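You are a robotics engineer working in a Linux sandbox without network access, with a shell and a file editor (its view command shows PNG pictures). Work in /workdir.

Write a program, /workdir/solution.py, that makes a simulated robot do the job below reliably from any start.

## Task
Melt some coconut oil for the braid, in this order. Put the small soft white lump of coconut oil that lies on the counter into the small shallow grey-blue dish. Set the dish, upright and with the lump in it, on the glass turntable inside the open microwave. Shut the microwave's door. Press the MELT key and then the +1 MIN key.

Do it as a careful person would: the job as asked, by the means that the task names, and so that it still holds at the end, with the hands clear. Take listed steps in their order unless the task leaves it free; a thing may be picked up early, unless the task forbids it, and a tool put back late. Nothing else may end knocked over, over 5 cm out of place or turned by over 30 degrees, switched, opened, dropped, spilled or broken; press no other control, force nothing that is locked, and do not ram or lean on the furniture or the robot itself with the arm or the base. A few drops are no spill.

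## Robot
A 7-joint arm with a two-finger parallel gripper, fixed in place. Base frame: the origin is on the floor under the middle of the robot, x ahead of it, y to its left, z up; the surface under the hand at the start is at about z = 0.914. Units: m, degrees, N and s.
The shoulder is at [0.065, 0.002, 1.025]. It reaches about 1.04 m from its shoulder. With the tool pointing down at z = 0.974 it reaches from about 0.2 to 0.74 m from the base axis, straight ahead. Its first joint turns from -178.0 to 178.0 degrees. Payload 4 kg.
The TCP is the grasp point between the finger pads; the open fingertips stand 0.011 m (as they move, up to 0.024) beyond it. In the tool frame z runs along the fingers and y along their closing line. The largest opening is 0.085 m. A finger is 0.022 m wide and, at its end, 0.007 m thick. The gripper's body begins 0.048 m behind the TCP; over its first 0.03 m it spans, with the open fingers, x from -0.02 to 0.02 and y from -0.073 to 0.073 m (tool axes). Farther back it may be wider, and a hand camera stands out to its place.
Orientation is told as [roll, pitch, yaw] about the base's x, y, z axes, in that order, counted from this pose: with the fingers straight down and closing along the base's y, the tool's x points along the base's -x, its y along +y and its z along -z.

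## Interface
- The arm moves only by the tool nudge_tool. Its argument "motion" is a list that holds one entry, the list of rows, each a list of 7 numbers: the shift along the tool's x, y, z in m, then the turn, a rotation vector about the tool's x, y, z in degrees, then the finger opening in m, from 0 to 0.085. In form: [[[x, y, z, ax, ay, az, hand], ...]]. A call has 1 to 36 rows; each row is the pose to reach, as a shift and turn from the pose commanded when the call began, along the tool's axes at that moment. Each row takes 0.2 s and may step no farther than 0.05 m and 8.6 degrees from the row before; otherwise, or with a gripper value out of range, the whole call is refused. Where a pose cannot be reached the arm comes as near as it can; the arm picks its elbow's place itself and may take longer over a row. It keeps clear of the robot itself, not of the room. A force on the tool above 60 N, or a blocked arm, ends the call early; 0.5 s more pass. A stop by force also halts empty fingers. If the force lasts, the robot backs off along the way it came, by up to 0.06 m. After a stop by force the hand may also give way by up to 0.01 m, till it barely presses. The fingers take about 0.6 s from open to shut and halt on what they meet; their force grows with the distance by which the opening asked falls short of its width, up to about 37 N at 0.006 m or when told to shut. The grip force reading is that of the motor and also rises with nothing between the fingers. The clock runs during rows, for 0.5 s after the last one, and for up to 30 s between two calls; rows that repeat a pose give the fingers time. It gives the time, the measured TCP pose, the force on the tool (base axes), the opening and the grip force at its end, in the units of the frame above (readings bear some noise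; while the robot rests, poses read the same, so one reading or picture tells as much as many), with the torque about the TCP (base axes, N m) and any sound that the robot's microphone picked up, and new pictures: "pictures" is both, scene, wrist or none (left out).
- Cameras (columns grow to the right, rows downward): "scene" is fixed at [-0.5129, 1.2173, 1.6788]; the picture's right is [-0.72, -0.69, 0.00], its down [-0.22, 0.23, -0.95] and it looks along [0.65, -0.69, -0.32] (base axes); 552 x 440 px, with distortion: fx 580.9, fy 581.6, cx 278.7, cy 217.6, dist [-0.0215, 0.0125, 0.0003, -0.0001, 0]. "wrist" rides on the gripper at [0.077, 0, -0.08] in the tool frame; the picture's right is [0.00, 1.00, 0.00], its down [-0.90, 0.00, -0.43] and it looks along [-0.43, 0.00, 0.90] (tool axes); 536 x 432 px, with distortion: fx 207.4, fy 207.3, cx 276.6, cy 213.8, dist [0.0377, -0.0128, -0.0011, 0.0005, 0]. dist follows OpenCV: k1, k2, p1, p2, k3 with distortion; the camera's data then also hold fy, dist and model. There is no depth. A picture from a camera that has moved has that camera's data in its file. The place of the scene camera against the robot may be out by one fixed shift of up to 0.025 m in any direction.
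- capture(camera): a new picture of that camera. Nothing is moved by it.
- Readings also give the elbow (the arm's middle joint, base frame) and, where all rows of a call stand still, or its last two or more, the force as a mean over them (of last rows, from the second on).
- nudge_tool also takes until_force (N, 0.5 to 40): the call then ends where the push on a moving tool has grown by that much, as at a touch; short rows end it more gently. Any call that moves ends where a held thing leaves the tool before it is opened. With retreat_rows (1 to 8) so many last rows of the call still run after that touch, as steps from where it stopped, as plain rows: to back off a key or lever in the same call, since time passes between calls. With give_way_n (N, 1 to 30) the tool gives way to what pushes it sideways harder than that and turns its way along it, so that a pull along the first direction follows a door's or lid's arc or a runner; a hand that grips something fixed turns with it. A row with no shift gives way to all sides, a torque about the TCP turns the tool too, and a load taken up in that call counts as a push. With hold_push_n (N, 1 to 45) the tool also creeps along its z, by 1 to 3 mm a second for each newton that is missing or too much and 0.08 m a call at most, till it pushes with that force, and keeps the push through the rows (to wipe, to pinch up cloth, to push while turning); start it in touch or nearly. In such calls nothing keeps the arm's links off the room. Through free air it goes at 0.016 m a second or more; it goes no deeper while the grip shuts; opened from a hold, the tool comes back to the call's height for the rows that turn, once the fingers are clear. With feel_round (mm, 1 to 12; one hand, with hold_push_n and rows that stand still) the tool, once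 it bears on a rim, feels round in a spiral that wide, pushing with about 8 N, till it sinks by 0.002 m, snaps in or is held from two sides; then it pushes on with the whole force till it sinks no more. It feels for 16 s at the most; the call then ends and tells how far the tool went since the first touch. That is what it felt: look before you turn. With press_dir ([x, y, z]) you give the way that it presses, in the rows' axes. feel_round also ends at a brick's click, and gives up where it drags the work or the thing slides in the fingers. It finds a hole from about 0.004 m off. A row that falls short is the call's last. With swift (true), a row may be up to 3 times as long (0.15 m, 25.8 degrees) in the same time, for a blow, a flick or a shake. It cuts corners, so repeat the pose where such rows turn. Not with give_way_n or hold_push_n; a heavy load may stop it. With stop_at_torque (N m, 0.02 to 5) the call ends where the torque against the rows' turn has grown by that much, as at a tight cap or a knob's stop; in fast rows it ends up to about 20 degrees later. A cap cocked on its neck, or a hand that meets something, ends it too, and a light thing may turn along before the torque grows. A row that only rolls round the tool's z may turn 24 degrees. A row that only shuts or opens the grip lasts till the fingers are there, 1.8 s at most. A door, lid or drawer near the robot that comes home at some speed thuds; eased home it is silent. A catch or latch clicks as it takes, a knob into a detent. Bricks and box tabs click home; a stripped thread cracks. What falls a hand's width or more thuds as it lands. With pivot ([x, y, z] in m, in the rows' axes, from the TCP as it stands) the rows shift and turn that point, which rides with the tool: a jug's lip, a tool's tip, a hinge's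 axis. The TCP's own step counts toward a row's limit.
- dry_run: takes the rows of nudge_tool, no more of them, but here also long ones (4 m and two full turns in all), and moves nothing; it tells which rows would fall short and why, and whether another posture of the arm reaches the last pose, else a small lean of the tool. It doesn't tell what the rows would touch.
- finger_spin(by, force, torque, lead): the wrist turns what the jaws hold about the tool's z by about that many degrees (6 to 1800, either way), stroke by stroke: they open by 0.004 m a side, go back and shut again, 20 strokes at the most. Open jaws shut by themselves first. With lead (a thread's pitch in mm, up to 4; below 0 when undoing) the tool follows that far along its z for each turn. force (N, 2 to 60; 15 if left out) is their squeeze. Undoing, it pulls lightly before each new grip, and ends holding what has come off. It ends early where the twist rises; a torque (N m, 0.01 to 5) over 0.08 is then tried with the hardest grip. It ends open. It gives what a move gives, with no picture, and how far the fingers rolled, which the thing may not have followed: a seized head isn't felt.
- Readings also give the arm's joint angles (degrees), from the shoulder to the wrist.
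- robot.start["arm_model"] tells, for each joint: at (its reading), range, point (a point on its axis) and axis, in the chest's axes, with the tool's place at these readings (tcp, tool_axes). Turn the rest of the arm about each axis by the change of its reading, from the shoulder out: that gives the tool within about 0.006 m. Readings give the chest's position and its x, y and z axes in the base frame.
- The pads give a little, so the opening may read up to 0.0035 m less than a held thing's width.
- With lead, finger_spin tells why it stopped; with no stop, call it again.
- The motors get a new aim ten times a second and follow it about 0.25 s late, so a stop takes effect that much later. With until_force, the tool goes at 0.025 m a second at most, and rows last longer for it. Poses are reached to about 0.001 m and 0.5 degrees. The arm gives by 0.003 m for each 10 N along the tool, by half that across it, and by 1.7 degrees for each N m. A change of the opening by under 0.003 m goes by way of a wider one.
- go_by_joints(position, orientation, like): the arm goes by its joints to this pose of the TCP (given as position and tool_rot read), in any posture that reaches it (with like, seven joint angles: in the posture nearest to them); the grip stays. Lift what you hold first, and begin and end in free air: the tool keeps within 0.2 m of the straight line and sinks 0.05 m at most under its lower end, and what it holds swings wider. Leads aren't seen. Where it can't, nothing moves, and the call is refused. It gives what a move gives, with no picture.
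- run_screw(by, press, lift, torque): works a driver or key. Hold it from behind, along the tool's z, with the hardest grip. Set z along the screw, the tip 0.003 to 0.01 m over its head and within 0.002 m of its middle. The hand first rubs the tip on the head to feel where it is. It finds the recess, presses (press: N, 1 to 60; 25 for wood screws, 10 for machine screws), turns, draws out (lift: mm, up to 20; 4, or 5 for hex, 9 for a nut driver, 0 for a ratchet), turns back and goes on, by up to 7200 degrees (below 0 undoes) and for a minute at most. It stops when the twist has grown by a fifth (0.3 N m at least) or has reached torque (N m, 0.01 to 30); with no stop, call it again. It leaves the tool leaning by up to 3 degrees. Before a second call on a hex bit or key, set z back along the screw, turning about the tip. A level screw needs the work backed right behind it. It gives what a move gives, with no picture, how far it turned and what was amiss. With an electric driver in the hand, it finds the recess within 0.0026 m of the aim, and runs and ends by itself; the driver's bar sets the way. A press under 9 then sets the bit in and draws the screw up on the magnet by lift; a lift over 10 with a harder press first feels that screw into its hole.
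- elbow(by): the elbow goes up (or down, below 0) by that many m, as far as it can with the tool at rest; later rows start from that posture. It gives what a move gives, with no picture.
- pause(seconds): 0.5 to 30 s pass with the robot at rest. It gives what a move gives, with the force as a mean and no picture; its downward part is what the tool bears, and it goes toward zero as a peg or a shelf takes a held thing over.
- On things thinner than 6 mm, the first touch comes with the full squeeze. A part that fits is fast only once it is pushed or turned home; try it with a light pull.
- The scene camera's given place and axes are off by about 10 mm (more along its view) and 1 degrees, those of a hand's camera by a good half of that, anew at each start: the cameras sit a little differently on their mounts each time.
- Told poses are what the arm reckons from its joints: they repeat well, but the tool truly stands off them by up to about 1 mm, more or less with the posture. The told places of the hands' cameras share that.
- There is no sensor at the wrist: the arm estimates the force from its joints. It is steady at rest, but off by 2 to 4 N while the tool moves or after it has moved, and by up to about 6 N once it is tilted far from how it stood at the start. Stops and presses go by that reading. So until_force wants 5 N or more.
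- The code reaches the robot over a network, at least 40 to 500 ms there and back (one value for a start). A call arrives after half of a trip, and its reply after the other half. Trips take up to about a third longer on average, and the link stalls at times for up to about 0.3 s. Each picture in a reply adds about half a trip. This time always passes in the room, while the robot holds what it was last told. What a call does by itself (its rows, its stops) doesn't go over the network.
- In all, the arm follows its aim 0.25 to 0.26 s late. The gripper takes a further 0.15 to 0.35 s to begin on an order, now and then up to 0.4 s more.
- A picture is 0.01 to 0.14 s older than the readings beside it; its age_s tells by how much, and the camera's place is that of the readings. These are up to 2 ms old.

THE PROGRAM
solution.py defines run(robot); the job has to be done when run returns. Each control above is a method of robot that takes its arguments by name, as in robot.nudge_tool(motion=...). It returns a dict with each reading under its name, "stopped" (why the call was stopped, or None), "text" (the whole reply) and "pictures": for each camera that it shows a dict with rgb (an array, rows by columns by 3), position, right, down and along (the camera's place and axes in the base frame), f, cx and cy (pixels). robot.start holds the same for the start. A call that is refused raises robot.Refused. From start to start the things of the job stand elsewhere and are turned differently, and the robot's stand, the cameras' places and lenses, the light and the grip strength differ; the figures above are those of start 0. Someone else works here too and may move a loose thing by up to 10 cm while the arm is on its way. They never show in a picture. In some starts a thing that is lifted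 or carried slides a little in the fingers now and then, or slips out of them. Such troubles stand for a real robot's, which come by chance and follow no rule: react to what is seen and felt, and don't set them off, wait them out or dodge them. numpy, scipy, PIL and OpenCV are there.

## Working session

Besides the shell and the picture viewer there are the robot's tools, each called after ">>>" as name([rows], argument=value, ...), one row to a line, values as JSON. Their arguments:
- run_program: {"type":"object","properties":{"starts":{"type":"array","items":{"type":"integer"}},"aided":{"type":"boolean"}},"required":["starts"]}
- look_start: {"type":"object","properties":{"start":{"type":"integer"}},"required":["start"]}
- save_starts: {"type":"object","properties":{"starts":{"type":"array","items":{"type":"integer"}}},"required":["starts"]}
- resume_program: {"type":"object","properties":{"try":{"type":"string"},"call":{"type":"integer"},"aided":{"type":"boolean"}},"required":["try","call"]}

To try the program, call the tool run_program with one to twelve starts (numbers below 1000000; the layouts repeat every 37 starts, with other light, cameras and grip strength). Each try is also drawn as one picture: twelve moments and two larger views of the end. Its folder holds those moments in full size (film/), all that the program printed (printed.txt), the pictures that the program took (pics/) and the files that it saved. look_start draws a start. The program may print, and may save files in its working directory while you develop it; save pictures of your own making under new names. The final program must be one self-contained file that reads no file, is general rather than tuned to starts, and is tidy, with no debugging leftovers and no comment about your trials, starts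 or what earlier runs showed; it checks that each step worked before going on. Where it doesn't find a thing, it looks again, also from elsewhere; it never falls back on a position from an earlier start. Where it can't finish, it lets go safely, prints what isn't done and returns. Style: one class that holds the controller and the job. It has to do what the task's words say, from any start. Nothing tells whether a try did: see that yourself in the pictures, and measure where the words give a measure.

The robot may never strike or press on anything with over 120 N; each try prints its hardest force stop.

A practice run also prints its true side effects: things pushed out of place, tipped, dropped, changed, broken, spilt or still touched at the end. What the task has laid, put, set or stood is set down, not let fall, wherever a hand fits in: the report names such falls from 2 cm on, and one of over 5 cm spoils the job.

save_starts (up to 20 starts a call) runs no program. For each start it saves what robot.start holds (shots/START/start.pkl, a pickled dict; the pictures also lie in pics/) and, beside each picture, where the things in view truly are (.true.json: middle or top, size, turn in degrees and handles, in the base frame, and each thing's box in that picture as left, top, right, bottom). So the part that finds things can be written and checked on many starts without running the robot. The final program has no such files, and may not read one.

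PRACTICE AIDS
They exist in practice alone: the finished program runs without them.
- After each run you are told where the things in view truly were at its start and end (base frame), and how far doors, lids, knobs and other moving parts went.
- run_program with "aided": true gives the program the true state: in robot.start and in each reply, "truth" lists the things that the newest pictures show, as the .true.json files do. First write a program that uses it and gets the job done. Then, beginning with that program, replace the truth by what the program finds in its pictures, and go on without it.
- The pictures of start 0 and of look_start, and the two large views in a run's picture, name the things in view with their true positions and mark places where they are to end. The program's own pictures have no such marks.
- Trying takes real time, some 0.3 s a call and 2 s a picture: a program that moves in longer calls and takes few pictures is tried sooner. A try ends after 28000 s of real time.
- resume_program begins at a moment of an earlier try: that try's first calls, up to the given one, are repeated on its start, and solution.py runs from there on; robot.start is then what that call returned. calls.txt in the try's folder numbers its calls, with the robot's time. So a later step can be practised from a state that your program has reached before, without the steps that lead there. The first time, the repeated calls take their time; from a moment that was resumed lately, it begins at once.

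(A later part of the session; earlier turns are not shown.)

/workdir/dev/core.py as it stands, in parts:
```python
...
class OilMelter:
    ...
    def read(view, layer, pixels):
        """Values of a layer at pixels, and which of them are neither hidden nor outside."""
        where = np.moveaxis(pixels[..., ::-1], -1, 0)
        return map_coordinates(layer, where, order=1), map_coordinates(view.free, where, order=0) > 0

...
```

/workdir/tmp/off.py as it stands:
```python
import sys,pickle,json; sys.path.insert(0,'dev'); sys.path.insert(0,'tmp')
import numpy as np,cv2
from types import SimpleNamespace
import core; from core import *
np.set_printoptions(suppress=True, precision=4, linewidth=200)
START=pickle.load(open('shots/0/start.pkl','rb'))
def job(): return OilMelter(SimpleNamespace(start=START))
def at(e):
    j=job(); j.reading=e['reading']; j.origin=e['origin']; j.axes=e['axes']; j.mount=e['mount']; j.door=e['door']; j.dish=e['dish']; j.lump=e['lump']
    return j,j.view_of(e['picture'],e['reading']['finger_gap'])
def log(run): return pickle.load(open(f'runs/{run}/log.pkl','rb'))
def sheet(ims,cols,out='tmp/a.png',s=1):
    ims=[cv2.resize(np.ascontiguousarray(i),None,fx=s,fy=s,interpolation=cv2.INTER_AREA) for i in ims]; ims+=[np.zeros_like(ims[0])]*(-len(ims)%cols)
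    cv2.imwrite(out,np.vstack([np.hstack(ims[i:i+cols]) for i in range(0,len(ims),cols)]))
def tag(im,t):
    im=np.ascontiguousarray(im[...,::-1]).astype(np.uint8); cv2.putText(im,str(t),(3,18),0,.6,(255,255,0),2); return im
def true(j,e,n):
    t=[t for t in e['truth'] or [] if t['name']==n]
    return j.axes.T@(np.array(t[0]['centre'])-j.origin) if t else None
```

View /workdir/tmp/a.png

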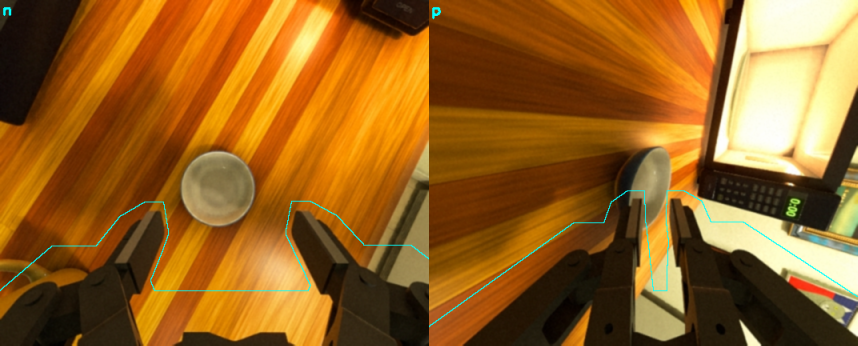

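View /workdir/start0/pics/000_scene.png

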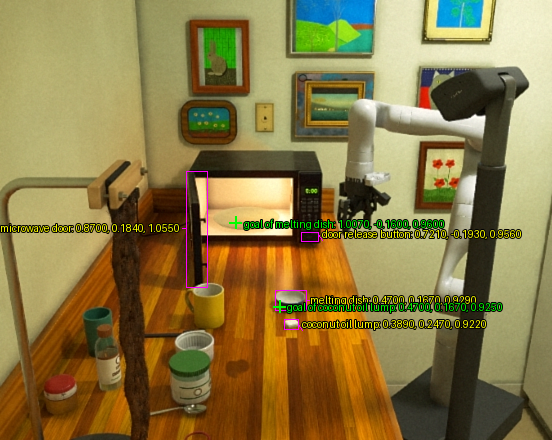

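```bash
cd /workdir && sed -n 298,323p dev/core.py && cat dev/core.py dev/wrap.py > solution.py && python3 -c "import ast;ast.parse(open('solution.py').read())" && cat tmp/tab.py | head -30; python3 tmp/tab.py 2>/dev/null | head -40
```

```text
        gain = 1 + square * (k1 + square * (k2 + square * k3))
        bent = np.stack([x * gain + 2 * p1 * x * y + p2 * (square + 2 * x * x),
                         y * gain + 2 * p2 * x * y + p1 * (square + 2 * y * y)], axis=-1)
        pixels = bent * view.matrix.diagonal()[:2] + view.matrix[:2, 2]
        return np.where((square < 3.2)[..., None], pixels, -100.0)

    def rays(self, view, pixels):
        flat = cv2.undistortPoints(np.array(pixels, float).reshape(-1, 1, 2), view.matrix, view.dist)
        return np.column_stack([flat[:, 0], np.ones(len(flat))]) @ self.camera(view)[1].T

    def at_height(self, view, pixels, height):
        place, rays = self.camera(view)[0], self.rays(view, pixels)
        return place + rays * (height - place[2]) / np.minimum(rays[:, 2:], -1e-3)

    @staticmethod
    def read(view, layer, pixels):
        """Values of a layer at pixels, and which of them are neither hidden nor outside."""
        where = np.moveaxis(pixels[..., ::-1], -1, 0)
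        return map_coordinates(layer, where, order=1), map_coordinates(view.free, where, order=0) > 0

    def sample(self, view, layer, points):
        return self.read(view, layer, self.project(view, points))

    def view_pose(self, place, target, roll=0):
        """The tool pose that puts the camera at place with target just above the fingers."""
        line = target - place
import pickle,json,numpy as np
names=set()
for i in range(37):
    d=pickle.load(open(f'shots/{i}/start.pkl','rb'))
    T={}
    for c in('scene','wrist'):
        for t in json.load(open(f'shots/{i}/pics/000_{c}.true.json'))['things']:
            T[t['name']]=t; names.add(t['name'])
    g=lambda n,k:T.get(n,{}).get(k)
    print(i,'tcp',d['position'],d['tool_rot'],'sh',np.round(np.array(d['chest position']),3),'J',d['joint angles'])
    print('    lump',g('coconut oil lump','centre'),'dish',g('melting dish','centre'),g('melting dish','size'),'plate',g('plate glass','top'),g('plate glass','size'),g('plate glass','yaw'),'door',g('microwave door','pivot'),g('microwave door','now'),'rel',g('door release button','centre'),g('door release button','axis'))
print(names)
0 tcp [0.3731, 0.008, 1.1292] [0.0, 0.0, 0.1] sh [-0.    -0.     1.025] J [106.7, -27.7, 70.0, 92.9, 26.0, 96.6, 144.3]
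    lump [0.389, 0.247, 0.922] dish [0.47, 0.167, 0.929] [0.085, 0.083, 0.03] plate [1.007, -0.16, 0.96] [0.172, 0.172] -135.0 door [1.016, 0.083, 0.0] 80.0 rel [0.721, -0.193, 0.956] [0.71, -0.71, 0.0]
1 tcp [0.3732, 0.0044, 1.1292] [-0.1, 0.1, 0.0] sh [-0.    -0.     1.025] J [78.8, -6.0, 72.2, 92.9, 5.8, 89.0, 173.3]
    lump [0.389, 0.247, 0.922] dish [0.46, 0.132, 0.929] [0.085, 0.083, 0.03] plate [1.007, -0.16, 0.96] [0.172, 0.172] -135.0 door [1.016, 0.083, 0.0] 80.0 rel [0.721, -0.193, 0.956] [0.71, -0.71, 0.0]
2 tcp [0.3728, -0.0297, 1.1292] [0.0, 0.0, 0.0] sh [-0.    -0.     1.025] J [105.6, -34.3, 65.9, 92.7, 31.6, 100.9, 142.6]
    lump [0.1, 0.55, 0.922] dish [0.27, 0.632, 0.929] [0.085, 0.083, 0.03] plate [0.825, 0.698, 0.96] [0.172, 0.172] -90.0 door [0.66, 0.877, 0.0] 80.0 rel None None
3 tcp [0.3726, 0.027, 1.1297] [0.0, -0.2, 0.0] sh [-0.    -0.     1.025] J [-56.4, 37.0, -112.1, 89.9, 35.1, 103.1, 128.6]
    lump [0.318, 0.318, 0.922] dish [0.501, 0.072, 0.929] [0.085, 0.083, 0.03] plate [0.936, -0.089, 0.96] [0.172, 0.172] -135.0 door [0.945, 0.153, 0.0] 80.0 rel None None
4 tcp [0.3737, -0.0128, 1.1298] [0.0, -0.1, 0.1] sh [0.    0.    1.025] J [84.2, -10.0, 75.7, 92.9, 9.7, 89.5, 171.4]
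    lump [0.5, 0.05, 0.922] dish [0.434, -0.1, 0.929] [0.085, 0.083, 0.03] plate [0.648, -0.675, 0.96] [0.172, 0.172] -180.0 door [0.827, -0.51, 0.0] 80.0 rel None None
5 tcp [0.3724, 0.0172, 1.1293] [0.0, 0.0, 0.0] sh [-0.     0.     1.025] J [-57.7, 37.8, -112.6, 90.0, 35.6, 103.6, 129.5]
    lump [0.318, 0.318, 0.922] dish [0.483, -0.011, 0.929] [0.085, 0.083, 0.03] plate [0.936, -0.089, 0.96] [0.172, 0.172] -135.0 door [0.945, 0.153, 0.0] 80.0 rel None None
6 tcp [0.3736, -0.013, 1.1292] [0.0, 0.0, 0.0] sh [-0.    -0.     1.025] J [110.0, -35.9, 64.8, 92.8, 32.8, 102.2, 137.5]
    lump [0.389, 0.247, 0.922] dish [0.453, -0.029, 0.929] [0.085, 0.083, 0.03] plate [1.007, -0.16, 0.96] [0.172, 0.172] -135.0 door [1.016, 0.083, 0.0] 80.0 rel None None
7 tcp [0.3733, -0.0125, 1.129] [0.0, 0.0, 0.1] sh [-0.     0.     1.025] J [84.1, -9.8, 75.7, 93.0, 9.5, 89.5, 171.4]
    lump [0.45, 0.1, 0.922] dish [0.591, -0.255, 0.929] [0.085, 0.083, 0.03] plate [0.598, -0.625, 0.96] [0.172, 0.172] -180.0 door [0.777, -0.46, 0.0] 80.0 rel None None
8 tcp [0.3716, -0.0385, 1.1288] [0.0, 0.1, 0.0] sh [ 0.    -0.     1.025] J [-11.1, 0.1, -3.8, 91.2, 0.0, 88.8, -172.7]
    lump [0.1, 0.55, 0.922] dish [0.297, 0.507, 0.929] [0.085, 0.083, 0.03] plate [0.825, 0.698, 0.96] [0.172, 0.172] -90.0 door [0.66, 0.877, 0.0] 80.0 rel None None
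9 tcp [0.3722, 0.0244, 1.1294] [-0.1, -0.1, -0.1] sh [0.    0.    1.025] J [28.1, -0.9, 23.5, 92.1, 0.4, 88.7, 175.3]
    lump [0.318, 0.318, 0.922] dish [0.672, 0.068, 0.929] [0.085, 0.083, 0.03] plate [0.936, -0.089, 0.96] [0.172, 0.172] -135.0 door [0.945, 0.153, 0.0] 80.0 rel None None
10 tcp [0.373, 0.0154, 1.1292] [0.0, 0.0, 0.0] sh [-0.     0.     1.025] J [108.9, -28.7, 69.4, 92.9, 27.0, 97.2, 141.4]
    lump [0.4, 0.15, 0.922] dish [0.379, 0.013, 0.929] [0.085, 0.083, 0.03] plate [0.548, -0.575, 0.96] [0.172, 0.172] -180.0 door [0.727, -0.41, 0.0] 80.0 rel None None
11 tcp [0.4859, -0.1099, 1.1299] [0.0, 0.0, 0.0] sh [0.    0.    1.025] J [2.5, 17.8, 25.6, 71.0, -7.6, 92.8, -158.3]
    lump [0.247, 0.389, 0.922] dish [0.371, 0.173, 0.929] [0.085, 0.083, 0.03] plate [0.865, -0.019, 0.96] [0.172, 0.172] -135.0 door [0.875, 0.224, 0.0] 80.0 rel None None
12 tcp [0.3734, -0.0009, 1.1296] [0.1, 0.0, 0.2] sh [-0.    -0.     1.025] J [-112.0, -27.2, -71.8, 89.9, -26.1, 98.3, -141.5]
    lump [0.389, 0.247, 0.922] dish [0.433, 0.079, 0.929] [0.085, 0.083, 0.03] plate None None None door [1.016, 0.083, 0.0] 80.0 rel None None
13 tcp [0.4867, 0.0954, 1.1289] [-0.1, 0.1, -0.1] sh [-0.    -0.     1.025] J [-15.3, 22.4, -44.8, 69.7, 15.7, 93.9, 153.7]
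    lump [0.45, -0.1, 0.922] dish [0.526, -0.383, 0.929] [0.085, 0.083, 0.03] plate None None None door [0.777, -0.66, 0.0] 80.0 rel None None
14 tcp [0.4815, -0.1286, 1.1296] [0.0, 0.0, 0.0] sh [0.    0.    1.025] J [-0.4, 17.9, 25.0, 70.9, -7.5, 92.8, -156.0]
    lump [0.45, -0.1, 0.922] dish [0.436, -0.372, 0.929] [0.085, 0.083, 0.03] plate None None None door [0.777, -0.66, 0.0] 80.0 rel None None
15 tcp [0.4897, -0.0938, 1.1303] [0.1, 0.0, -0.2] sh [0.    0.    1.025] J [4.1, 17.7, 24.8, 70.9, -7.4, 92.9, -160.9]
    lump [0.247, 0.389, 0.922] dish [0.395, 0.272, 0.929] [0.085, 0.083, 0.03] plate [0.865, -0.019, 0.96] [0.172, 0.172] -135.0 door [0.875, 0.224, 0.0] 80.0 rel None None
16 tcp [0.3718, 0.0273, 1.1294] [0.0, 0.0, 0.0] sh [-0.    -0.     1.025] J [1.6, -0.1, -3.2, 91.3, 0.0, 88.8, 175.2]
    lump [0.318, 0.318, 0.922] dish [0.349, 0.065, 0.929] [0.085, 0.083, 0.03] plate [0.936, -0.089, 0.96] [0.172, 0.172] -135.0 door [0.945, 0.153, 0.0] 80.0 rel None None
17 tcp [0.3732, -0.0037, 1.1293] [0.0, 0.1, 0.0] sh [ 0.    -0.     1.025] J [-112.5, -27.1, -71.9, 89.9, -26.0, 98.3, -141.4]
    lump [0.389, 0.247, 0.922] dish [0.481, 0.058, 0.929] [0.085, 0.083, 0.03] plate [1.007, -0.16, 0.96] [0.172, 0.172] -135.0 door [1.016, 0.083, 0.0] 80.0 rel None None
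18 tcp [0.3733, -0.0103, 1.1293] [0.0, 0.0, 0.0] sh [ 0.    -0.     1.025] J [-113.4, -26.9, -72.1, 89.9, -25.8, 98.1, -140.5]
    lump [0.389, 0.247, 0.922] dish [0.453, -0.006, 0.929] [0.085, 0.083, 0.03] plate [1.007, -0.16, 0.96] [0.172, 0.172] -135.0 door [1.016, 0.083, 0.0] 80.0 rel None None
19 tcp [0.3732, -0.0003, 1.1291] [0.0, 0.0, -0.1] sh [-0.     0.     1.025] J [-111.9, -27.3, -71.7, 89.9, -26.1, 98.4, -141.8]
    lump [0.389, 0.247, 0.922] dish [0.542, 0.095, 0.929] [0.085, 0.083, 0.03] plate None None None door [1.016, 0.083, 0.0] 80.0 rel [0.721, -0.193, 0.956] [0.71, -0.71, 0.0]
```

>>> run_program(starts=[0,2,10], aided=true)

```text
start 0: the program ran to its end; ended at 151 s after 74 calls; force stops 0; side effects: none; picture: runs/009_start0/film.png
truly, at the start (base frame, m): coconut oil lump middle [0.389, 0.247, 0.922]; melting dish middle [0.47, 0.167, 0.929], turned -135.0 degrees; plate glass top [1.007, -0.16, 0.96], turned -135.0 degrees; microwave door middle [0.87, 0.184, 1.055], turned to 80.0 degrees (shut 0.0, open 100.0); pizza key middle [0.707, -0.209, 1.092], slid to -0.0 (shut 0.0, open 0.002); veg key middle [0.707, -0.209, 1.078], slid to -0.0 (shut 0.0, open 0.002); stop key middle [0.737, -0.179, 0.985], slid to -0.0 (shut 0.0, open 0.002); door release button middle [0.721, -0.193, 0.956], slid to -0.0 (shut 0.0, open 0.005)
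truly, at the end (base frame, m): coconut oil lump middle [1.013, -0.171, 0.976]; melting dish middle [1.004, -0.162, 0.975], turned -130.0 degrees; microwave door middle [0.892, -0.043, 1.055], turned to -0.0 degrees (shut 0.0, open 100.0); melt key middle [0.707, -0.209, 1.064], slid to -0.0 (shut 0.0, open 0.002); one minute key middle [0.707, -0.209, 1.05], slid to -0.0 (shut 0.0, open 0.002); potato key middle [0.722, -0.194, 1.092], slid to -0.0 (shut 0.0, open 0.002); pizza key middle [0.707, -0.209, 1.092], slid to -0.0 (shut 0.0, open 0.002); plate key middle [0.722, -0.194, 1.078], slid to -0.0 (shut 0.0, open 0.002); popcorn key middle [0.737, -0.179, 1.092], slid to -0.0 (shut 0.0, open 0.002); veg key middle [0.707, -0.209, 1.078], slid to -0.0 (shut 0.0, open 0.002); drink key middle [0.737, -0.179, 1.078], slid to -0.0 (shut 0.0, open 0.002); soften key middle [0.722, -0.194, 1.064], slid to -0.0 (shut 0.0, open 0.002); reheat key middle [0.737, -0.179, 1.064], slid to -0.0 (shut 0.0, open 0.002); thirty second key middle [0.722, -0.194, 1.05], slid to -0.0 (shut 0.0, open 0.002); ten second key middle [0.737, -0.179, 1.05], slid to -0.0 (shut 0.0, open 0.002); two key middle [0.722, -0.194, 1.03], slid to -0.0 (shut 0.0, open 0.002)
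truly, parts that move: microwave door turns from 0 (shut) to 100 (open) degrees: 80 at the start, -0 to 80 on the way, -0 at the end; pizza key slides from 0 (shut) to 2 (open) mm: -0 at the start, -0 to -0 on the way, -0 at the end; veg key slides from 0 (shut) to 2 (open) mm: -0 at the start, -0 to -0 on the way, -0 at the end; stop key slides from 0 (shut) to 2 (open) mm: -0 at the start, -0 to -0 on the way, -0 at the end; door release button slides from 0 (shut) to 5 (open) mm: -0 at the start, -0 to -0 on the way, -0 at the end; melt key slides from 0 (shut) to 2 (open) mm: -0 at the start, -0 to 1 on the way, -0 at the end; one minute key slides from 0 (shut) to 2 (open) mm: -0 at the start, -0 to 1 on the way, -0 at the end; potato key slides from 0 (shut) to 2 (open) mm: -0 at the start, -0 to -0 on the way, -0 at the end

start 2: the program ran to its end; ended at 24 s after 7 calls; force stops 0; side effects: none; picture: runs/009_start2/film.png
truly, at the start (base frame, m): coconut oil lump middle [0.1, 0.55, 0.922]; melting dish middle [0.27, 0.632, 0.929], turned -178.0 degrees; plate glass top [0.825, 0.698, 0.96], turned -90.0 degrees; microwave door middle [0.486, 0.845, 1.055], turned to 80.0 degrees (shut 0.0, open 100.0); melt key middle [0.648, 0.453, 1.064], slid to -0.0 (shut 0.0, open 0.002); one minute key middle [0.648, 0.453, 1.05], slid to -0.0 (shut 0.0, open 0.002)
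truly, at the end (base frame, m): coconut oil lump middle [0.1, 0.55, 0.922]; melting dish middle [0.27, 0.632, 0.929], turned -178.0 degrees; plate glass top [0.825, 0.698, 0.96], turned -90.0 degrees; microwave door middle [0.486, 0.845, 1.055], turned to 80.0 degrees (shut 0.0, open 100.0); melt key middle [0.648, 0.453, 1.064], slid to -0.0 (shut 0.0, open 0.002); one minute key middle [0.648, 0.453, 1.05], slid to -0.0 (shut 0.0, open 0.002)
truly, parts that move: microwave door turns from 0 (shut) to 100 (open) degrees: 80 at the start, 80 to 80 on the way, 80 at the end; melt key slides from 0 (shut) to 2 (open) mm: -0 at the start, -0 to -0 on the way, -0 at the end; one minute key slides from 0 (shut) to 2 (open) mm: -0 at the start, -0 to -0 on the way, -0 at the end
EXC .find_microwave()
    ~~~~~~~~~~~~~~~~~~~^^
  File "solution.py", line 415, in find_microwave
    self.move((np.array([x, y, 1.32]), aim(heading, 30)))
    ~~~~~~~~~^^^^^^^^^^^^^^^^^^^^^^^^^^^^^^^^^^^^^^^^^^^^
  File "solution.py", line 178, in move
    raise RuntimeError(f"the arm did not reach its place ({stopped or 'out of reach'})")
RuntimeError: the arm did not reach its place (out of reach)

start 10: the program ran to its end; ended at 152 s after 74 calls; force stops 0; side effects: none; picture: runs/009_start10/film.png
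truly, at the start (base frame, m): coconut oil lump middle [0.4, 0.15, 0.922]; melting dish middle [0.379, 0.013, 0.929], turned 92.0 degrees; plate glass top [0.548, -0.575, 0.96], turned -180.0 degrees; microwave door middle [0.695, -0.236, 1.055], turned to 80.0 degrees (shut 0.0, open 100.0); melt key middle [0.303, -0.398, 1.064], slid to -0.0 (shut 0.0, open 0.002); one minute key middle [0.303, -0.398, 1.05], slid to -0.0 (shut 0.0, open 0.002); mug middle [0.63, 0.13, 0.961], turned -30.0 degrees; popcorn key middle [0.345, -0.398, 1.092], slid to -0.0 (shut 0.0, open 0.002); drink key middle [0.345, -0.398, 1.078], slid to -0.0 (shut 0.0, open 0.002); potato key middle [0.324, -0.398, 1.092], slid to -0.0 (shut 0.0, open 0.002); plate key middle [0.324, -0.398, 1.078], slid to -0.0 (shut 0.0, open 0.002); reheat key middle [0.345, -0.398, 1.064], slid to -0.0 (shut 0.0, open 0.002); pizza key middle [0.303, -0.398, 1.092], slid to -0.0 (shut 0.0, open 0.002); soften key middle [0.324, -0.398, 1.064], slid to -0.0 (shut 0.0, open 0.002); ten second key middle [0.345, -0.398, 1.05], slid to -0.0 (shut 0.0, open 0.002); veg key middle [0.303, -0.398, 1.078], slid to -0.0 (shut 0.0, open 0.002)
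truly, at the end (base frame, m): melting dish middle [0.547, -0.58, 0.975], turned 97.0 degrees; microwave door middle [0.55, -0.411, 1.055], turned to -0.0 degrees (shut 0.0, open 100.0); melt key middle [0.303, -0.398, 1.064], slid to -0.0 (shut 0.0, open 0.002); one minute key middle [0.303, -0.398, 1.05], slid to -0.0 (shut 0.0, open 0.002); potato key middle [0.324, -0.398, 1.092], slid to -0.0 (shut 0.0, open 0.002); pizza key middle [0.303, -0.398, 1.092], slid to -0.0 (shut 0.0, open 0.002); plate key middle [0.324, -0.398, 1.078], slid to -0.0 (shut 0.0, open 0.002); popcorn key middle [0.345, -0.398, 1.092], slid to -0.0 (shut 0.0, open 0.002); veg key middle [0.303, -0.398, 1.078], slid to -0.0 (shut 0.0, open 0.002); drink key middle [0.345, -0.398, 1.078], slid to -0.0 (shut 0.0, open 0.002); soften key middle [0.324, -0.398, 1.064], slid to -0.0 (shut 0.0, open 0.002); reheat key middle [0.345, -0.398, 1.064], slid to -0.0 (shut 0.0, open 0.002); thirty second key middle [0.324, -0.398, 1.05], slid to -0.0 (shut 0.0, open 0.002); ten second key middle [0.345, -0.398, 1.05], slid to -0.0 (shut 0.0, open 0.002); two key middle [0.324, -0.398, 1.03], slid to -0.0 (shut 0.0, open 0.002); three key middle [0.302, -0.398, 1.03], slid to -0.0 (shut 0.0, open 0.002)
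truly, parts that move: microwave door turns from 0 (shut) to 100 (open) degrees: 80 at the start, -0 to 80 on the way, -0 at the end; melt key slides from 0 (shut) to 2 (open) mm: -0 at the start, -0 to 1.1 on the way, -0 at the end; one minute key slides from 0 (shut) to 2 (open) mm: -0 at the start, -0 to 1.2 on the way, -0 at the end; popcorn key slides from 0 (shut) to 2 (open) mm: -0 at the start, -0 to -0 on the way, -0 at the end; drink key slides from 0 (shut) to 2 (open) mm: -0 at the start, -0 to -0 on the way, -0 at the end; potato key slides from 0 (shut) to 2 (open) mm: -0 at the start, -0 to -0 on the way, -0 at the end; plate key slides from 0 (shut) to 2 (open) mm: -0 at the start, -0 to -0 on the way, -0 at the end; reheat key slides from 0 (shut) to 2 (open) mm: -0 at the start, -0 to -0 on the way, -0 at the end
```

```bash
cd /workdir && cut -c1-260 runs/009_start0/trace.txt; echo; cut -c1-260 runs/009_start2/trace.txt | head -20
```

```text
   2.2    unfold 8 [ 0.42   -0.0002  1.2496] e0.4 J [128, -24, 90, 60, 27, 117, 155] el1.41 F [-2.5, 0.7, 0.2] g 0.0853 0.0  
  10.7 by_joints -> True  (0.0s)
  12.3    find_microwave 5 [0.4204 0.0001 1.3199] e0.4 J [1, -30, 0, 104, 0, 46, 0] el1.39 F [-1.8, 5.0, 4.0] g 0.0853 0.2  
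  12.3 LOOK 0 run/run/find_microwave dish [0.47  0.167 0.929] 0 lump [0.389 0.247 0.922]
  12.3 spot_microwave -> True  (0.0s)
  12.3 fit_microwave -> True mount [ 0.0019 -0.3575 -0.5246 -0.4771  0.4504 -0.2406] err [-5.48   -1.8223 -0.    ] yaw -0.42 (0.0s)
  17.8    find_microwave 8 [-0.3121 -0.3714  1.2226] e1.0 J [62, -11, 24, 124, 92, 53, -108] el1.44 F [-2.0, 5.8, 3.5] g 0.0853 0.0  
  17.8 LOOK 1 run/run/find_microwave dish [-0.4407 -0.328   0.929 ] 0 lump [-0.5546 -0.3296  0.922 ]
  17.8 fit_microwave -> True mount [ 4.4022  2.2347 -2.1387 -0.3439  0.6501 -0.3941] err [-0.3889 -6.5426 -0.    ] yaw -0.24 (0.1s)
  17.8 door_angle -> 79.0  (0.0s)
  20.9    find_microwave 11 [-0.2052 -0.2318  1.1284] e0.7 J [50, 28, 32, 100, 85, 41, -71] el1.40 F [-3.1, 4.2, 2.5] g 0.0853 0.1  
  20.9 LOOK 2 run/run/find_microwave dish [-0.4455 -0.3219  0.929 ] 0 lump [-0.5594 -0.3231  0.922 ]
  20.9 fit_microwave -> True mount [-4.9472  2.2793 -3.4616 -0.2485  1.0545 -0.3179] err [-1.7054 -1.4679  0.    ] yaw -0.32 (0.1s)
  26.4    find_microwave 16 [-0.1443 -0.326   1.2241] e0.7 J [-40, 14, -41, 83, 8, 36, 105] el1.44 F [-2.1, 5.2, 3.2] g 0.0853 0.2  
  26.4 LOOK 3 run/run/find_microwave dish [-0.4443 -0.3276  0.929 ] 0 lump [-0.5582 -0.329   0.922 ]
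  26.4 fit_microwave -> True mount [-5.1996  0.1702 -2.9183 -0.3699  1.0327 -0.3432] err [-0.3564 -0.6648 -0.    ] yaw -0.16 (0.1s)
  31.1    search 16 [-0.3999 -0.4899  1.2103] e0.8 J [-39, -12, -9, 96, -35, 86, 75] el1.44 F [-1.9, 3.3, 1.4] g 0.0853 0.1  
  31.1 LOOK 4 run/fill_dish/search dish [-0.4454 -0.3272  0.929 ] 0 lump [-0.5592 -0.3282  0.922 ]
  31.1 dishes -> [{'place': ([-0.4482, -0.3289,  0.914 ]), 'radius': 0.0438, 'share': 1.0}]  (0.1s)
  34.3    close_look 10 [-0.4778 -0.4009  1.0325] e1.2 J [-15, 13, -46, 98, 10, 73, -11] el1.44 F [-1.2, -1.0, 1.2] g 0.0853 0.1  
  34.3 LOOK 5 search/confirm/close_look dish [-0.4454 -0.3272  0.929 ] 0 lump [-0.5592 -0.3282  0.922 ]
  34.3 dishes -> [{'place': ([-0.45  , -0.3287,  0.914 ]), 'radius': 0.0424, 'share': 1.0}]  (0.0s)
  34.3 holds_lump -> False  (0.0s)
  37.9    search 13 [-0.3991 -0.4894  1.2102] e1.0 J [-27, -11, 0, 96, -33, 85, 72] el1.44 F [-3.3, 1.9, 4.1] g 0.0853 0.1  
  37.9 LOOK 6 run/fill_dish/search dish [-0.4454 -0.3272  0.929 ] 0 lump [-0.5592 -0.3282  0.922 ]
  37.9 lumps -> [{'place': ([-0.5615, -0.3292,  0.914 ]), 'width': 0.0285, 'length': 0.04, 'heading': 115.2558, 'score': 0.6194}, {'place': ([-0.5618, -0.329 ,  0.914 ]), 'width': 0.0259, 'length': 0.0373, 'heading': 113.5589, 'score': 0.6118}, {'place': ([-0.
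  41.0    close_look 11 [-0.5723 -0.4059  1.0331] e0.7 J [-9, 10, -54, 103, 8, 72, -10] el1.44 F [-0.4, -0.2, 1.0] g 0.0853 0.0  
  41.0 LOOK 7 search/confirm/close_look dish [-0.4454 -0.3272  0.929 ] 0 lump [-0.5592 -0.3282  0.922 ]
  41.0 lumps -> [{'place': ([-0.5635, -0.33  ,  0.914 ]), 'width': 0.0266, 'length': 0.0347, 'heading': 115.2719, 'score': 0.5405}, {'place': ([-0.5635, -0.3299,  0.914 ]), 'width': 0.0278, 'length': 0.0357, 'heading': 115.1884, 'score': 0.4934}, {'place': ([-
  43.6    pick_lump 9 [-0.564  -0.33    0.9769] e0.7 J [0, 27, -55, 97, 24, 68, 10] el1.40 F [-2.0, -0.1, 1.3] g 0.0473 0.1  
  43.6 LOOK 8 fill_dish/traced/pick_lump dish [-0.4454 -0.3272  0.929 ] 0 lump [-0.5592 -0.3282  0.922 ]
  43.6 lumps -> [{'place': ([-0.5629, -0.3319,  0.914 ]), 'width': 0.027, 'length': 0.0387, 'heading': 114.4706, 'score': 0.5817}, {'place': ([-0.5622, -0.3329,  0.914 ]), 'width': 0.0258, 'length': 0.0343, 'heading': 114.5893, 'score': 0.5635}]  (0.0s)
  46.4    pick_lump 9 [-0.5628 -0.3302  0.9409] e1.0 J [1, 30, -53, 101, 26, 63, 8] el1.39 F [-0.6, 0.4, 1.5] g 0.0473 0.0  
  47.6    settle 3 [-0.564  -0.3301  0.942 ] e0.8 J [1, 29, -53, 102, 26, 62, 7] el1.40 F [-0.8, -0.3, 1.4] g 0.0473 0.0  
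  49.5    fingers 4 [-0.564  -0.33    0.9421] e0.1 J [1, 29, -53, 102, 26, 62, 7] el1.40 F [-0.6, 0.2, 1.3] g 0.0247 1.7  
  51.7    pick_lump 8 [-0.5637 -0.3293  0.9801] e0.8 J [-1, 28, -56, 97, 24, 69, 9] el1.40 F [-1.5, 0.0, 0.8] g 0.0247 2.1  
  51.7 LOOK 9 fill_dish/traced/pick_lump dish [-0.4454 -0.3272  0.929 ] 0 lump [-0.5635 -0.3297  0.96  ]
  51.7 lump_in_fingers -> True  (0.0s)
  51.7 pick_lump -> True  (0.1s)
  54.9    lay_lump 12 [-0.4495 -0.3289  0.9807] e0.6 J [-5, 27, -41, 91, 18, 69, -17] el1.40 F [-1.4, 0.3, 0.0] g 0.0247 1.9  
  54.9 LOOK 10 fill_dish/traced/lay_lump dish [-0.4454 -0.3272  0.929 ] 0 lump [-0.4489 -0.3294  0.961 ]
  54.9 dishes -> [{'place': ([-0.45  , -0.3281,  0.914 ]), 'radius': 0.0426, 'share': 0.625}]  (0.0s)
  57.5    lay_lump 8 [-0.4504 -0.3286  0.9515] e1.0 J [-4, 28, -40, 95, 20, 64, -18] el1.40 F [-2.7, 0.0, 1.9] g 0.0247 1.9  
  59.3    fingers 4 [-0.4504 -0.3286  0.9516] e0.1 J [-4, 28, -40, 95, 20, 64, -18] el1.40 F [-2.5, -0.1, 2.1] g 0.0317 0.0  
  61.6    lay_lump 8 [-0.4506 -0.3282  1.0012] e0.6 J [-6, 26, -42, 89, 18, 72, -17] el1.41 F [-2.7, -0.5, 0.6] g 0.0317 0.0  
  61.6 lay_lump -> True  (0.1s)
  63.6    close_look 7 [-0.4791 -0.4     1.0332] e0.5 J [-14, 13, -45, 98, 10, 73, -10] el1.44 F [-0.9, 0.0, 0.6] g 0.0853 0.1  
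  63.6 LOOK 11 search/confirm/close_look dish [-0.4454 -0.3272  0.929 ] 0 lump [-0.4291 -0.3364  0.932 ]
  63.6 dishes -> [{'place': ([-0.4498, -0.3285,  0.914 ]), 'radius': 0.0424, 'share': 1.0}]  (0.0s)
  63.6 holds_lump -> True  (0.0s)
  63.6 plan_setting -> [([ 0.165, -0.178,  0.96 ]), 10]  (0.0s)
  67.6    bend_wrist 16 [-0.4163 -0.2716  1.2992] e0.4 J [-14, -14, -25, 105, -34, 24, 31] el1.43 F [-2.3, 4.1, 3.4] g 0.0195 0.0  
  70.6 by_joints -> True  (0.0s)
  70.6 plan_pinch -> 5  (0.0s)
  76.3    take_dish 18 [-0.5114 -0.3749  0.9978] e1.6 J [64, 33, -13, 117, -118, -88, 10] el1.38 F [-3.4, 4.5, 3.1] g 0.0195 0.1  
  76.3 LOOK 12 load_dish/traced/take_dish dish [-0.4454 -0.3272  0.929 ] 0 lump [-0.4291 -0.3364  0.932 ]
  76.3 dishes -> [{'place': ([-0.4451, -0.3248,  0.914 ]), 'radius': 0.0429, 'share': 0.6528}, {'place': ([-0.4452, -0.3247,  0.914 ]), 'radius': 0.0431, 'share': 0.6389}]  (0.0s)
  78.5    take_dish 7 [-0.4586 -0.3666  0.9777] e0.6 J [58, 34, -10, 121, -111, -82, 10] el1.38 F [-2.0, 4.9, 2.7] g 0.0195 0.1  
  78.5 LOOK 13 load_dish/traced/take_dish dish [-0.4454 -0.3272  0.929 ] 0 lump [-0.4291 -0.3364  0.932 ]
  81.3    take_dish 10 [-0.4483 -0.3669  0.9484] e0.7 J [57, 38, -9, 122, -109, -79, 5] el1.36 F [-1.8, 5.4, 4.2] g 0.0195 0.0  
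  83.2    fingers 4 [-0.4482 -0.3666  0.9474] e1.0 J [57, 38, -9, 122, -109, -79, 5] el1.36 F [-2.8, 5.4, 3.8] g 0.0081 36.2  
  83.2 take_dish -> 5  (0.2s)
  84.8    carry 5 [-0.4485 -0.3659  0.9637] e0.6 J [57, 36, -9, 121, -110, -80, 7] el1.37 F [-2.2, 4.5, 2.2] g 0.0081 36.6  
  84.8 LOOK 14 load_dish/traced/carry dish [-0.4447 -0.3265  0.947 ] 3 lump [-0.432  -0.3293  0.947 ]
  84.8 carry -> True  (0.0s)
  90.6    carry 25 [-0.0659 -0.2183  0.9628] e1.8 J [18, 49, 5, 87, -79, -44, 32] el1.30 F [-2.9, 4.9, 2.6] g 0.0075 36.4  
  90.6 LOOK 15 load_dish/traced/carry dish [-0.0654 -0.1791  0.945 ] 3 lump [-0.0519 -0.1812  0.946 ]
  90.6 carry -> True  (0.0s)
  92.7    carry 7 [-0.0644 -0.2191  1.007 ] e0.9 J [18, 45, 5, 85, -84, -43, 41] el1.32 F [-1.7, 5.3, 1.7] g 0.0075 36.3  
  92.7 LOOK 16 load_dish/traced/carry dish [-0.0647 -0.1798  0.989 ] 2 lump [-0.0512 -0.1819  0.99  ]
  92.7 carry -> True  (0.0s)
  96.7    carry 16 [ 0.1658 -0.2204  1.0048] e1.8 J [-4, 65, -4, 41, -102, -33, 81] el1.21 F [-3.0, 5.7, 3.1] g 0.0075 36.7  
  96.7 LOOK 17 load_dish/traced/carry dish [ 0.1659 -0.182   0.987 ] 3 lump [ 0.1793 -0.1841  0.987 ]
  96.7 carry -> True  (0.0s)
  99.3    load_dish 9 [ 0.165  -0.2192  0.994 ] e1.8 J [-3, 65, -3, 42, -101, -33, 78] el1.20 F [-2.6, 4.6, 5.3] g 0.0075 37.3  
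  99.3 LOOK 18 run/traced/load_dish dish [ 0.1651 -0.1799  0.976 ] 3 lump [ 0.1779 -0.1826  0.977 ]
 101.3    fingers 4 [ 0.165  -0.2191  0.9923] e1.7 J [-3, 65, -4, 42, -102, -33, 79] el1.20 F [-0.7, 3.4, 3.1] g 0.0195 0.0  
 105.9    load_dish 20 [-0.0134 -0.2216  1.0128] e0.9 J [13, 47, 5, 78, -86, -39, 47] el1.31 F [-0.5, 4.3, 3.0] g 0.0195 0.1  
 107.9    load_dish 7 [-0.0887 -0.2212  1.0616] e0.7 J [22, 40, 6, 87, -84, -48, 55] el1.34 F [-3.4, 3.9, 3.7] g 0.0853 0.0  
 107.9 LOOK 19 run/traced/load_dish dish [ 0.1644 -0.1806  0.975 ] 0 lump [ 0.1772 -0.1805  0.976 ]
 107.9 load_dish -> True  (0.4s)
 112.0    shut_door 16 [-0.4153 -0.0716  1.1305] e0.7 J [46, 32, -5, 90, -85, -58, 61] el1.38 F [-1.4, 5.1, 4.1] g 0.0 27.0  
 114.4    shut_door 9 [-0.3679 -0.0372  1.1159] e0.5 J [42, 37, -3, 84, -83, -53, 62] el1.36 F [-3.0, 5.9, 3.5] g 0.0 26.8  
 120.8    shut_door 29 [-0.0808 -0.3155  1.1167] e2.1 J [14, 25, 9, 107, -58, -38, 38] el1.41 F [-3.0, 5.2, 2.5] g 0.0 26.9  
 125.4    shut_door 22 [-0.0383 -0.3204  1.1153] e9.4 J [12, 29, 11, 101, -61, -35, 40] el1.39 F [-4.7, 6.6, 4.2] g 0.0 26.7 click stopped in row 20: the force on the tool changed by as much as was ask
 127.6    shut_door 8 [-0.107  -0.3198  1.1155] e1.0 J [19, 24, 10, 109, -66, -41, 42] el1.41 F [-0.9, 5.0, 3.9] g 0.0 26.7  
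 127.6 LOOK 20 run/run/shut_door dish [ 0.1644 -0.1806  0.975 ] 0 lump [ 0.1772 -0.1805  0.976 ]
 129.8    read_display 7 [-0.0822 -0.4114  1.0558] e0.5 J [18, 34, 12, 116, -64, -58, 25] el1.38 F [-2.9, 5.4, 3.0] g 0.0 27.1  
 129.8 LOOK 21 run/traced/read_display dish [ 0.1644 -0.1806  0.975 ] 0 lump [ 0.1772 -0.1805  0.976 ]
 129.8 read_display -> ['.', ([ 0.    , -0.0045,  0.0029])]  (0.0s)
 132.4    press 9 [-0.05   -0.4288  1.0684] e1.0 J [9, 24, 11, 102, -98, -34, 70] el1.41 F [-1.5, 2.2, 3.0] g 0.0 26.9  
 133.6    settle 3 [-0.0502 -0.4287  1.0697] e0.5 J [9, 24, 11, 102, -99, -34, 70] el1.41 F [-2.3, 2.4, 2.4] g 0.0 26.9  
 136.3    press 14 [-0.0386 -0.4287  1.0697] e6.6 J [8, 25, 11, 100, -98, -33, 70] el1.41 F [-3.7, 4.2, 3.2] g 0.0 26.7 click stopped in row 11: the force on the tool changed by as much as was ask
 138.1    press 6 [-0.0592 -0.4296  1.0694] e1.0 J [10, 24, 11, 104, -97, -35, 68] el1.41 F [-2.3, 3.0, 3.6] g 0.0 27.2  
 140.2    read_display 7 [-0.0823 -0.4117  1.0553] e0.3 J [14, 33, 6, 115, -64, -61, 27] el1.38 F [-1.8, 4.5, 3.7] g 0.0 27.0  
 140.2 LOOK 22 press/traced/read_display dish [ 0.1644 -0.1806  0.975 ] 0 lump [ 0.1772 -0.1805  0.976 ]
 140.2 read_display -> ['.', ([ 0.    , -0.0046,  0.0017])]  (0.0s)
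 142.8    press 9 [-0.0499 -0.4289  1.0554] e0.2 J [4, 25, 5, 103, -92, -36, 65] el1.41 F [-2.1, 5.2, 2.4] g 0.0 26.6  
 145.4    press 13 [-0.0387 -0.429   1.0556] e6.8 J [3, 26, 5, 101, -94, -35, 67] el1.40 F [-4.8, 4.2, 2.0] g 0.0 26.7 click stopped in row 10: the force on the tool changed by as much as was ask
 147.2    press 6 [-0.0592 -0.4285  1.055 ] e1.0 J [5, 25, 5, 104, -92, -37, 64] el1.41 F [-0.5, 3.7, 2.9] g 0.0 27.3  
 149.2    read_display 7 [-0.082  -0.4116  1.056 ] e0.7 J [13, 33, 5, 115, -65, -61, 28] el1.38 F [-2.0, 3.5, 2.7] g 0.0 26.7  
 149.2 LOOK 23 press/traced/read_display dish [ 0.1644 -0.1806  0.975 ] 0 lump [ 0.1772 -0.1805  0.976 ]
 149.2 read_display -> ['.', ([ 0.    , -0.005 ,  0.0016])]  (0.0s)
 151.4    <module> 7 [-0.1626 -0.4123  1.1162] e0.9 J [22, 22, 2, 119, -77, -66, 39] el1.42 F [-2.4, 4.9, 3.7] g 0.0 27.2  

   2.2    unfold 8 [ 0.4196 -0.0004  1.2499] e0.6 J [128, -24, 90, 60, 27, 118, 155] el1.41 F [0.9, -1.6, -0.9] g 0.0852 0.1  
  10.9 by_joints -> True  (0.0s)
  12.6    find_microwave 5 [0.4203 0.0001 1.3197] e0.4 J [0, -30, 0, 104, 0, 46, 0] el1.39 F [-0.8, 2.3, -2.4] g 0.0852 0.0  
  12.6 LOOK 0 run/run/find_microwave dish [0.27  0.632 0.929] 0 lump [0.1   0.55  0.922]
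  12.6 spot_microwave -> False  (0.0s)
  18.6    find_microwave 12 [0.4207 0.0498 1.3201] e0.7 J [48, 4, -5, 80, 60, 108, -94] el1.45 F [0.2, -0.4, -1.5] g 0.0852 0.1  
  18.6 LOOK 1 run/run/find_microwave dish [0.27  0.632 0.929] 0 lump [0.1   0.55  0.922]
  18.6 spot_microwave -> False  (0.0s)
  23.8    find_microwave 19 [0.3264 0.2175 1.3199] e94.7 J [117, -22, 15, 101, 66, 96, -81] el1.42 F [0.6, -0.9, -0.6] g 0.0852 0.1  
  23.8 Traceback (most recent call last):
  File "solution.py", line 910, in run
    try: d.run()
         ~~~~~^^
  File "solution.py", line 849, in run
    self.find_microwave()
    ~~~~~~~~~~~~~~~~~~~^^
  File "solution.py", line 415, in find_microwave
    self.move((np.array([x, y, 1.32]), aim(heading, 30)))
    ~~~~~~~~~^^^^^^^^^^^^^^^^^^^^^^^^^^^^^^^^^^^^^^^^^^^^
  File "solution.py", line 178, in move
```

View /workdir/runs/009_start0/film.png

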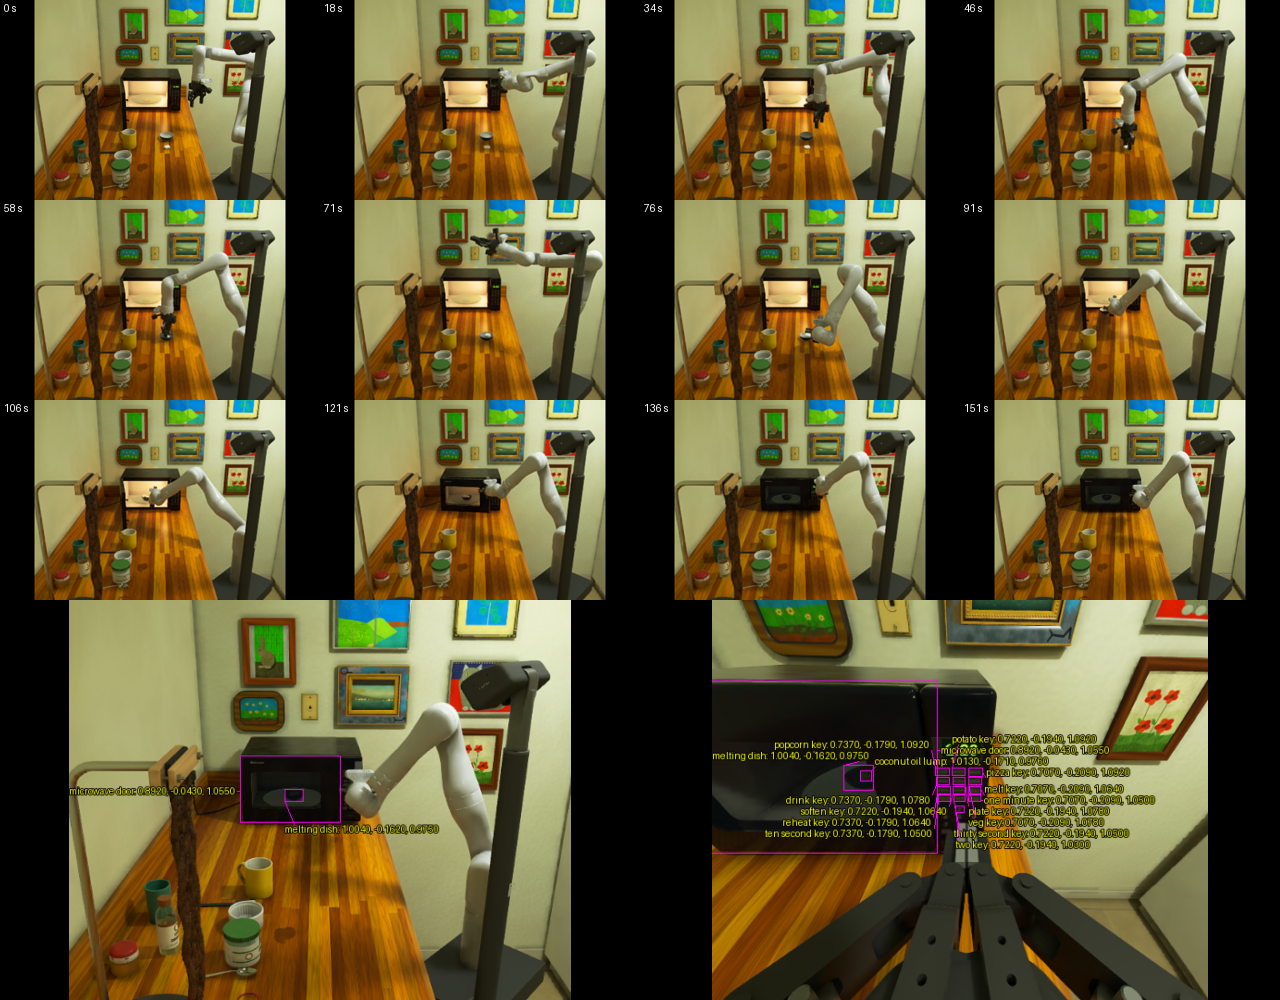

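```bash
cd /workdir && grep -v "^ *[0-9.]*    " runs/009_start10/trace.txt | cut -c1-200; python3 - <<'E'
import sys; sys.path.insert(0,'tmp')
from off import *
L=log('009_start0')
sheet([tag(np.asarray(L[i]['picture']['rgb']),i) for i in (0,1,2,3,5,9,10,11,13,14,17,19,20,21,22,23)],4,s=.62)
E
```

```text
  10.7 by_joints -> True  (0.0s)
  12.3 LOOK 0 run/run/find_microwave dish [0.379 0.013 0.929] 0 lump [0.4   0.15  0.922]
  12.3 spot_microwave -> False  (0.0s)
  16.9 LOOK 1 run/run/find_microwave dish [0.379 0.013 0.929] 0 lump [0.4   0.15  0.922]
  16.9 spot_microwave -> True  (0.0s)
  16.9 fit_microwave -> True mount [-0.      1.1612  1.784  -0.1589 -0.0876  0.06  ] err [ 1.6586 -0.1249  0.    ] yaw 0.15 (0.0s)
  19.8 LOOK 2 run/run/find_microwave dish [-0.4245 -0.3468  0.929 ] 0 lump [-0.5614 -0.3255  0.922 ]
  19.8 fit_microwave -> True mount [-0.5371  3.1197  3.8657 -0.0692  0.0067  0.0611] err [-0.557  -1.1005  0.    ] yaw 0.19 (0.1s)
  19.8 door_angle -> 81.0  (0.0s)
  23.0 LOOK 3 run/run/find_microwave dish [-0.4222 -0.3455  0.929 ] 0 lump [-0.5591 -0.3241  0.922 ]
  23.0 fit_microwave -> True mount [-5.3287  1.1785  6.5954  0.0839  0.4133  0.2577] err [1.2102 1.4851 0.    ] yaw -0.28 (0.1s)
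  27.1 LOOK 4 run/run/find_microwave dish [-0.4246 -0.3515  0.929 ] 0 lump [-0.5617 -0.3311  0.922 ]
  27.1 fit_microwave -> True mount [-5.2534  1.9422  6.6868  0.0839  0.4715  0.2236] err [1.4435 0.1046 0.    ] yaw -0.06 (0.1s)
  31.2 LOOK 5 run/fill_dish/search dish [-0.4245 -0.3485  0.929 ] 0 lump [-0.5615 -0.3277  0.922 ]
  31.2 dishes -> [{'place': ([-0.4256, -0.3492,  0.914 ]), 'radius': 0.0426, 'share': 1.0}]  (0.1s)
  33.9 LOOK 6 search/confirm/close_look dish [-0.4245 -0.3485  0.929 ] 0 lump [-0.5615 -0.3277  0.922 ]
  33.9 dishes -> [{'place': ([-0.4265, -0.3504,  0.914 ]), 'radius': 0.0419, 'share': 1.0}]  (0.0s)
  33.9 holds_lump -> False  (0.0s)
  37.1 LOOK 7 run/fill_dish/search dish [-0.4245 -0.3485  0.929 ] 0 lump [-0.5615 -0.3277  0.922 ]
  37.1 lumps -> [{'place': ([-0.5614, -0.3285,  0.914 ]), 'width': 0.0267, 'length': 0.0371, 'heading': 112.4359, 'score': 0.6075}, {'place': ([-0.5613, -0.3287,  0.914 ]), 'width': 0.029, 'length': 0
  39.8 LOOK 8 search/confirm/close_look dish [-0.4245 -0.3485  0.929 ] 0 lump [-0.5615 -0.3277  0.922 ]
  39.8 lumps -> [{'place': ([-0.5631, -0.3299,  0.914 ]), 'width': 0.0267, 'length': 0.0341, 'heading': 114.7315, 'score': 0.4859}, {'place': ([-0.5631, -0.3299,  0.914 ]), 'width': 0.0259, 'length': 
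  42.0 LOOK 9 fill_dish/traced/pick_lump dish [-0.4245 -0.3485  0.929 ] 0 lump [-0.5615 -0.3277  0.922 ]
  42.0 lumps -> [{'place': ([-0.5628, -0.3302,  0.914 ]), 'width': 0.0261, 'length': 0.0349, 'heading': 114.5989, 'score': 0.5372}, {'place': ([-0.5632, -0.3296,  0.914 ]), 'width': 0.027, 'length': 0
  48.8 LOOK 10 fill_dish/traced/pick_lump dish [-0.4245 -0.3485  0.929 ] 0 lump [-0.5645 -0.3287  0.96  ]
  48.8 lump_in_fingers -> True  (0.0s)
  48.8 pick_lump -> True  (0.1s)
  51.6 LOOK 11 fill_dish/traced/lay_lump dish [-0.4245 -0.3485  0.929 ] 0 lump [-0.4265 -0.3496  0.961 ]
  51.6 dishes -> [{'place': ([-0.427 , -0.3493,  0.914 ]), 'radius': 0.042, 'share': 0.6111}]  (0.0s)
  58.2 lay_lump -> True  (0.1s)
  60.2 LOOK 12 search/confirm/close_look dish [-0.4245 -0.3485  0.929 ] 0 lump [-0.4455 -0.3476  0.933 ]
  60.2 dishes -> [{'place': ([-0.4267, -0.3501,  0.914 ]), 'radius': 0.0419, 'share': 1.0}]  (0.0s)
  60.2 holds_lump -> True  (0.0s)
  60.2 plan_setting -> [([ 0.165, -0.178,  0.96 ]), 10]  (0.0s)
  72.2 by_joints -> True  (0.0s)
  72.2 plan_pinch -> 0  (0.0s)
  78.9 LOOK 13 load_dish/traced/take_dish dish [-0.4245 -0.3485  0.929 ] 0 lump [-0.4455 -0.3476  0.933 ]
  78.9 dishes -> [{'place': ([-0.4237, -0.347 ,  0.914 ]), 'radius': 0.0425, 'share': 0.6528}, {'place': ([-0.4237, -0.347 ,  0.914 ]), 'radius': 0.0425, 'share': 0.6528}]  (0.0s)
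  81.1 LOOK 14 load_dish/traced/take_dish dish [-0.4245 -0.3485  0.929 ] 0 lump [-0.4455 -0.3476  0.933 ]
  85.7 take_dish -> 0  (0.2s)
  87.3 LOOK 15 load_dish/traced/carry dish [-0.4205 -0.3485  0.942 ] 1 lump [-0.4385 -0.3416  0.945 ]
  87.3 carry -> True  (0.0s)
  93.0 LOOK 16 load_dish/traced/carry dish [-0.0607 -0.1812  0.942 ] 1 lump [-0.0797 -0.1772  0.945 ]
  93.0 carry -> True  (0.0s)
  95.2 LOOK 17 load_dish/traced/carry dish [-0.0627 -0.1792  0.986 ] 1 lump [-0.0817 -0.1762  0.989 ]
  95.2 carry -> True  (0.0s)
  99.2 LOOK 18 load_dish/traced/carry dish [ 0.1673 -0.1789  0.984 ] 1 lump [ 0.1483 -0.1749  0.987 ]
  99.2 carry -> True  (0.0s)
 101.5 LOOK 19 run/traced/load_dish dish [ 0.1683 -0.1799  0.975 ] 1 lump [ 0.1493 -0.1759  0.978 ]
 110.1 LOOK 20 run/traced/load_dish dish [ 0.1683 -0.1799  0.975 ] 0 lump [ 0.1493 -0.1759  0.978 ]
 110.1 load_dish -> True  (0.4s)
 129.4 LOOK 21 run/run/shut_door dish [ 0.1683 -0.1799  0.975 ] 0 lump [ 0.1493 -0.1759  0.978 ]
 131.5 LOOK 22 run/traced/read_display dish [ 0.1683 -0.1799  0.975 ] 0 lump [ 0.1493 -0.1759  0.978 ]
 131.5 read_display -> ['.', ([ 0.    ,  0.0019, -0.0014])]  (0.0s)
 140.7 LOOK 23 press/traced/read_display dish [ 0.1683 -0.1799  0.975 ] 0 lump [ 0.1493 -0.1759  0.978 ]
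 140.7 read_display -> ['.', ([ 0.    ,  0.0017, -0.0013])]  (0.0s)
 149.7 LOOK 24 press/traced/read_display dish [ 0.1683 -0.1799  0.975 ] 0 lump [ 0.1493 -0.1759  0.978 ]
 149.7 read_display -> ['.', ([ 0.    ,  0.0015, -0.0014])]  (0.0s)
```

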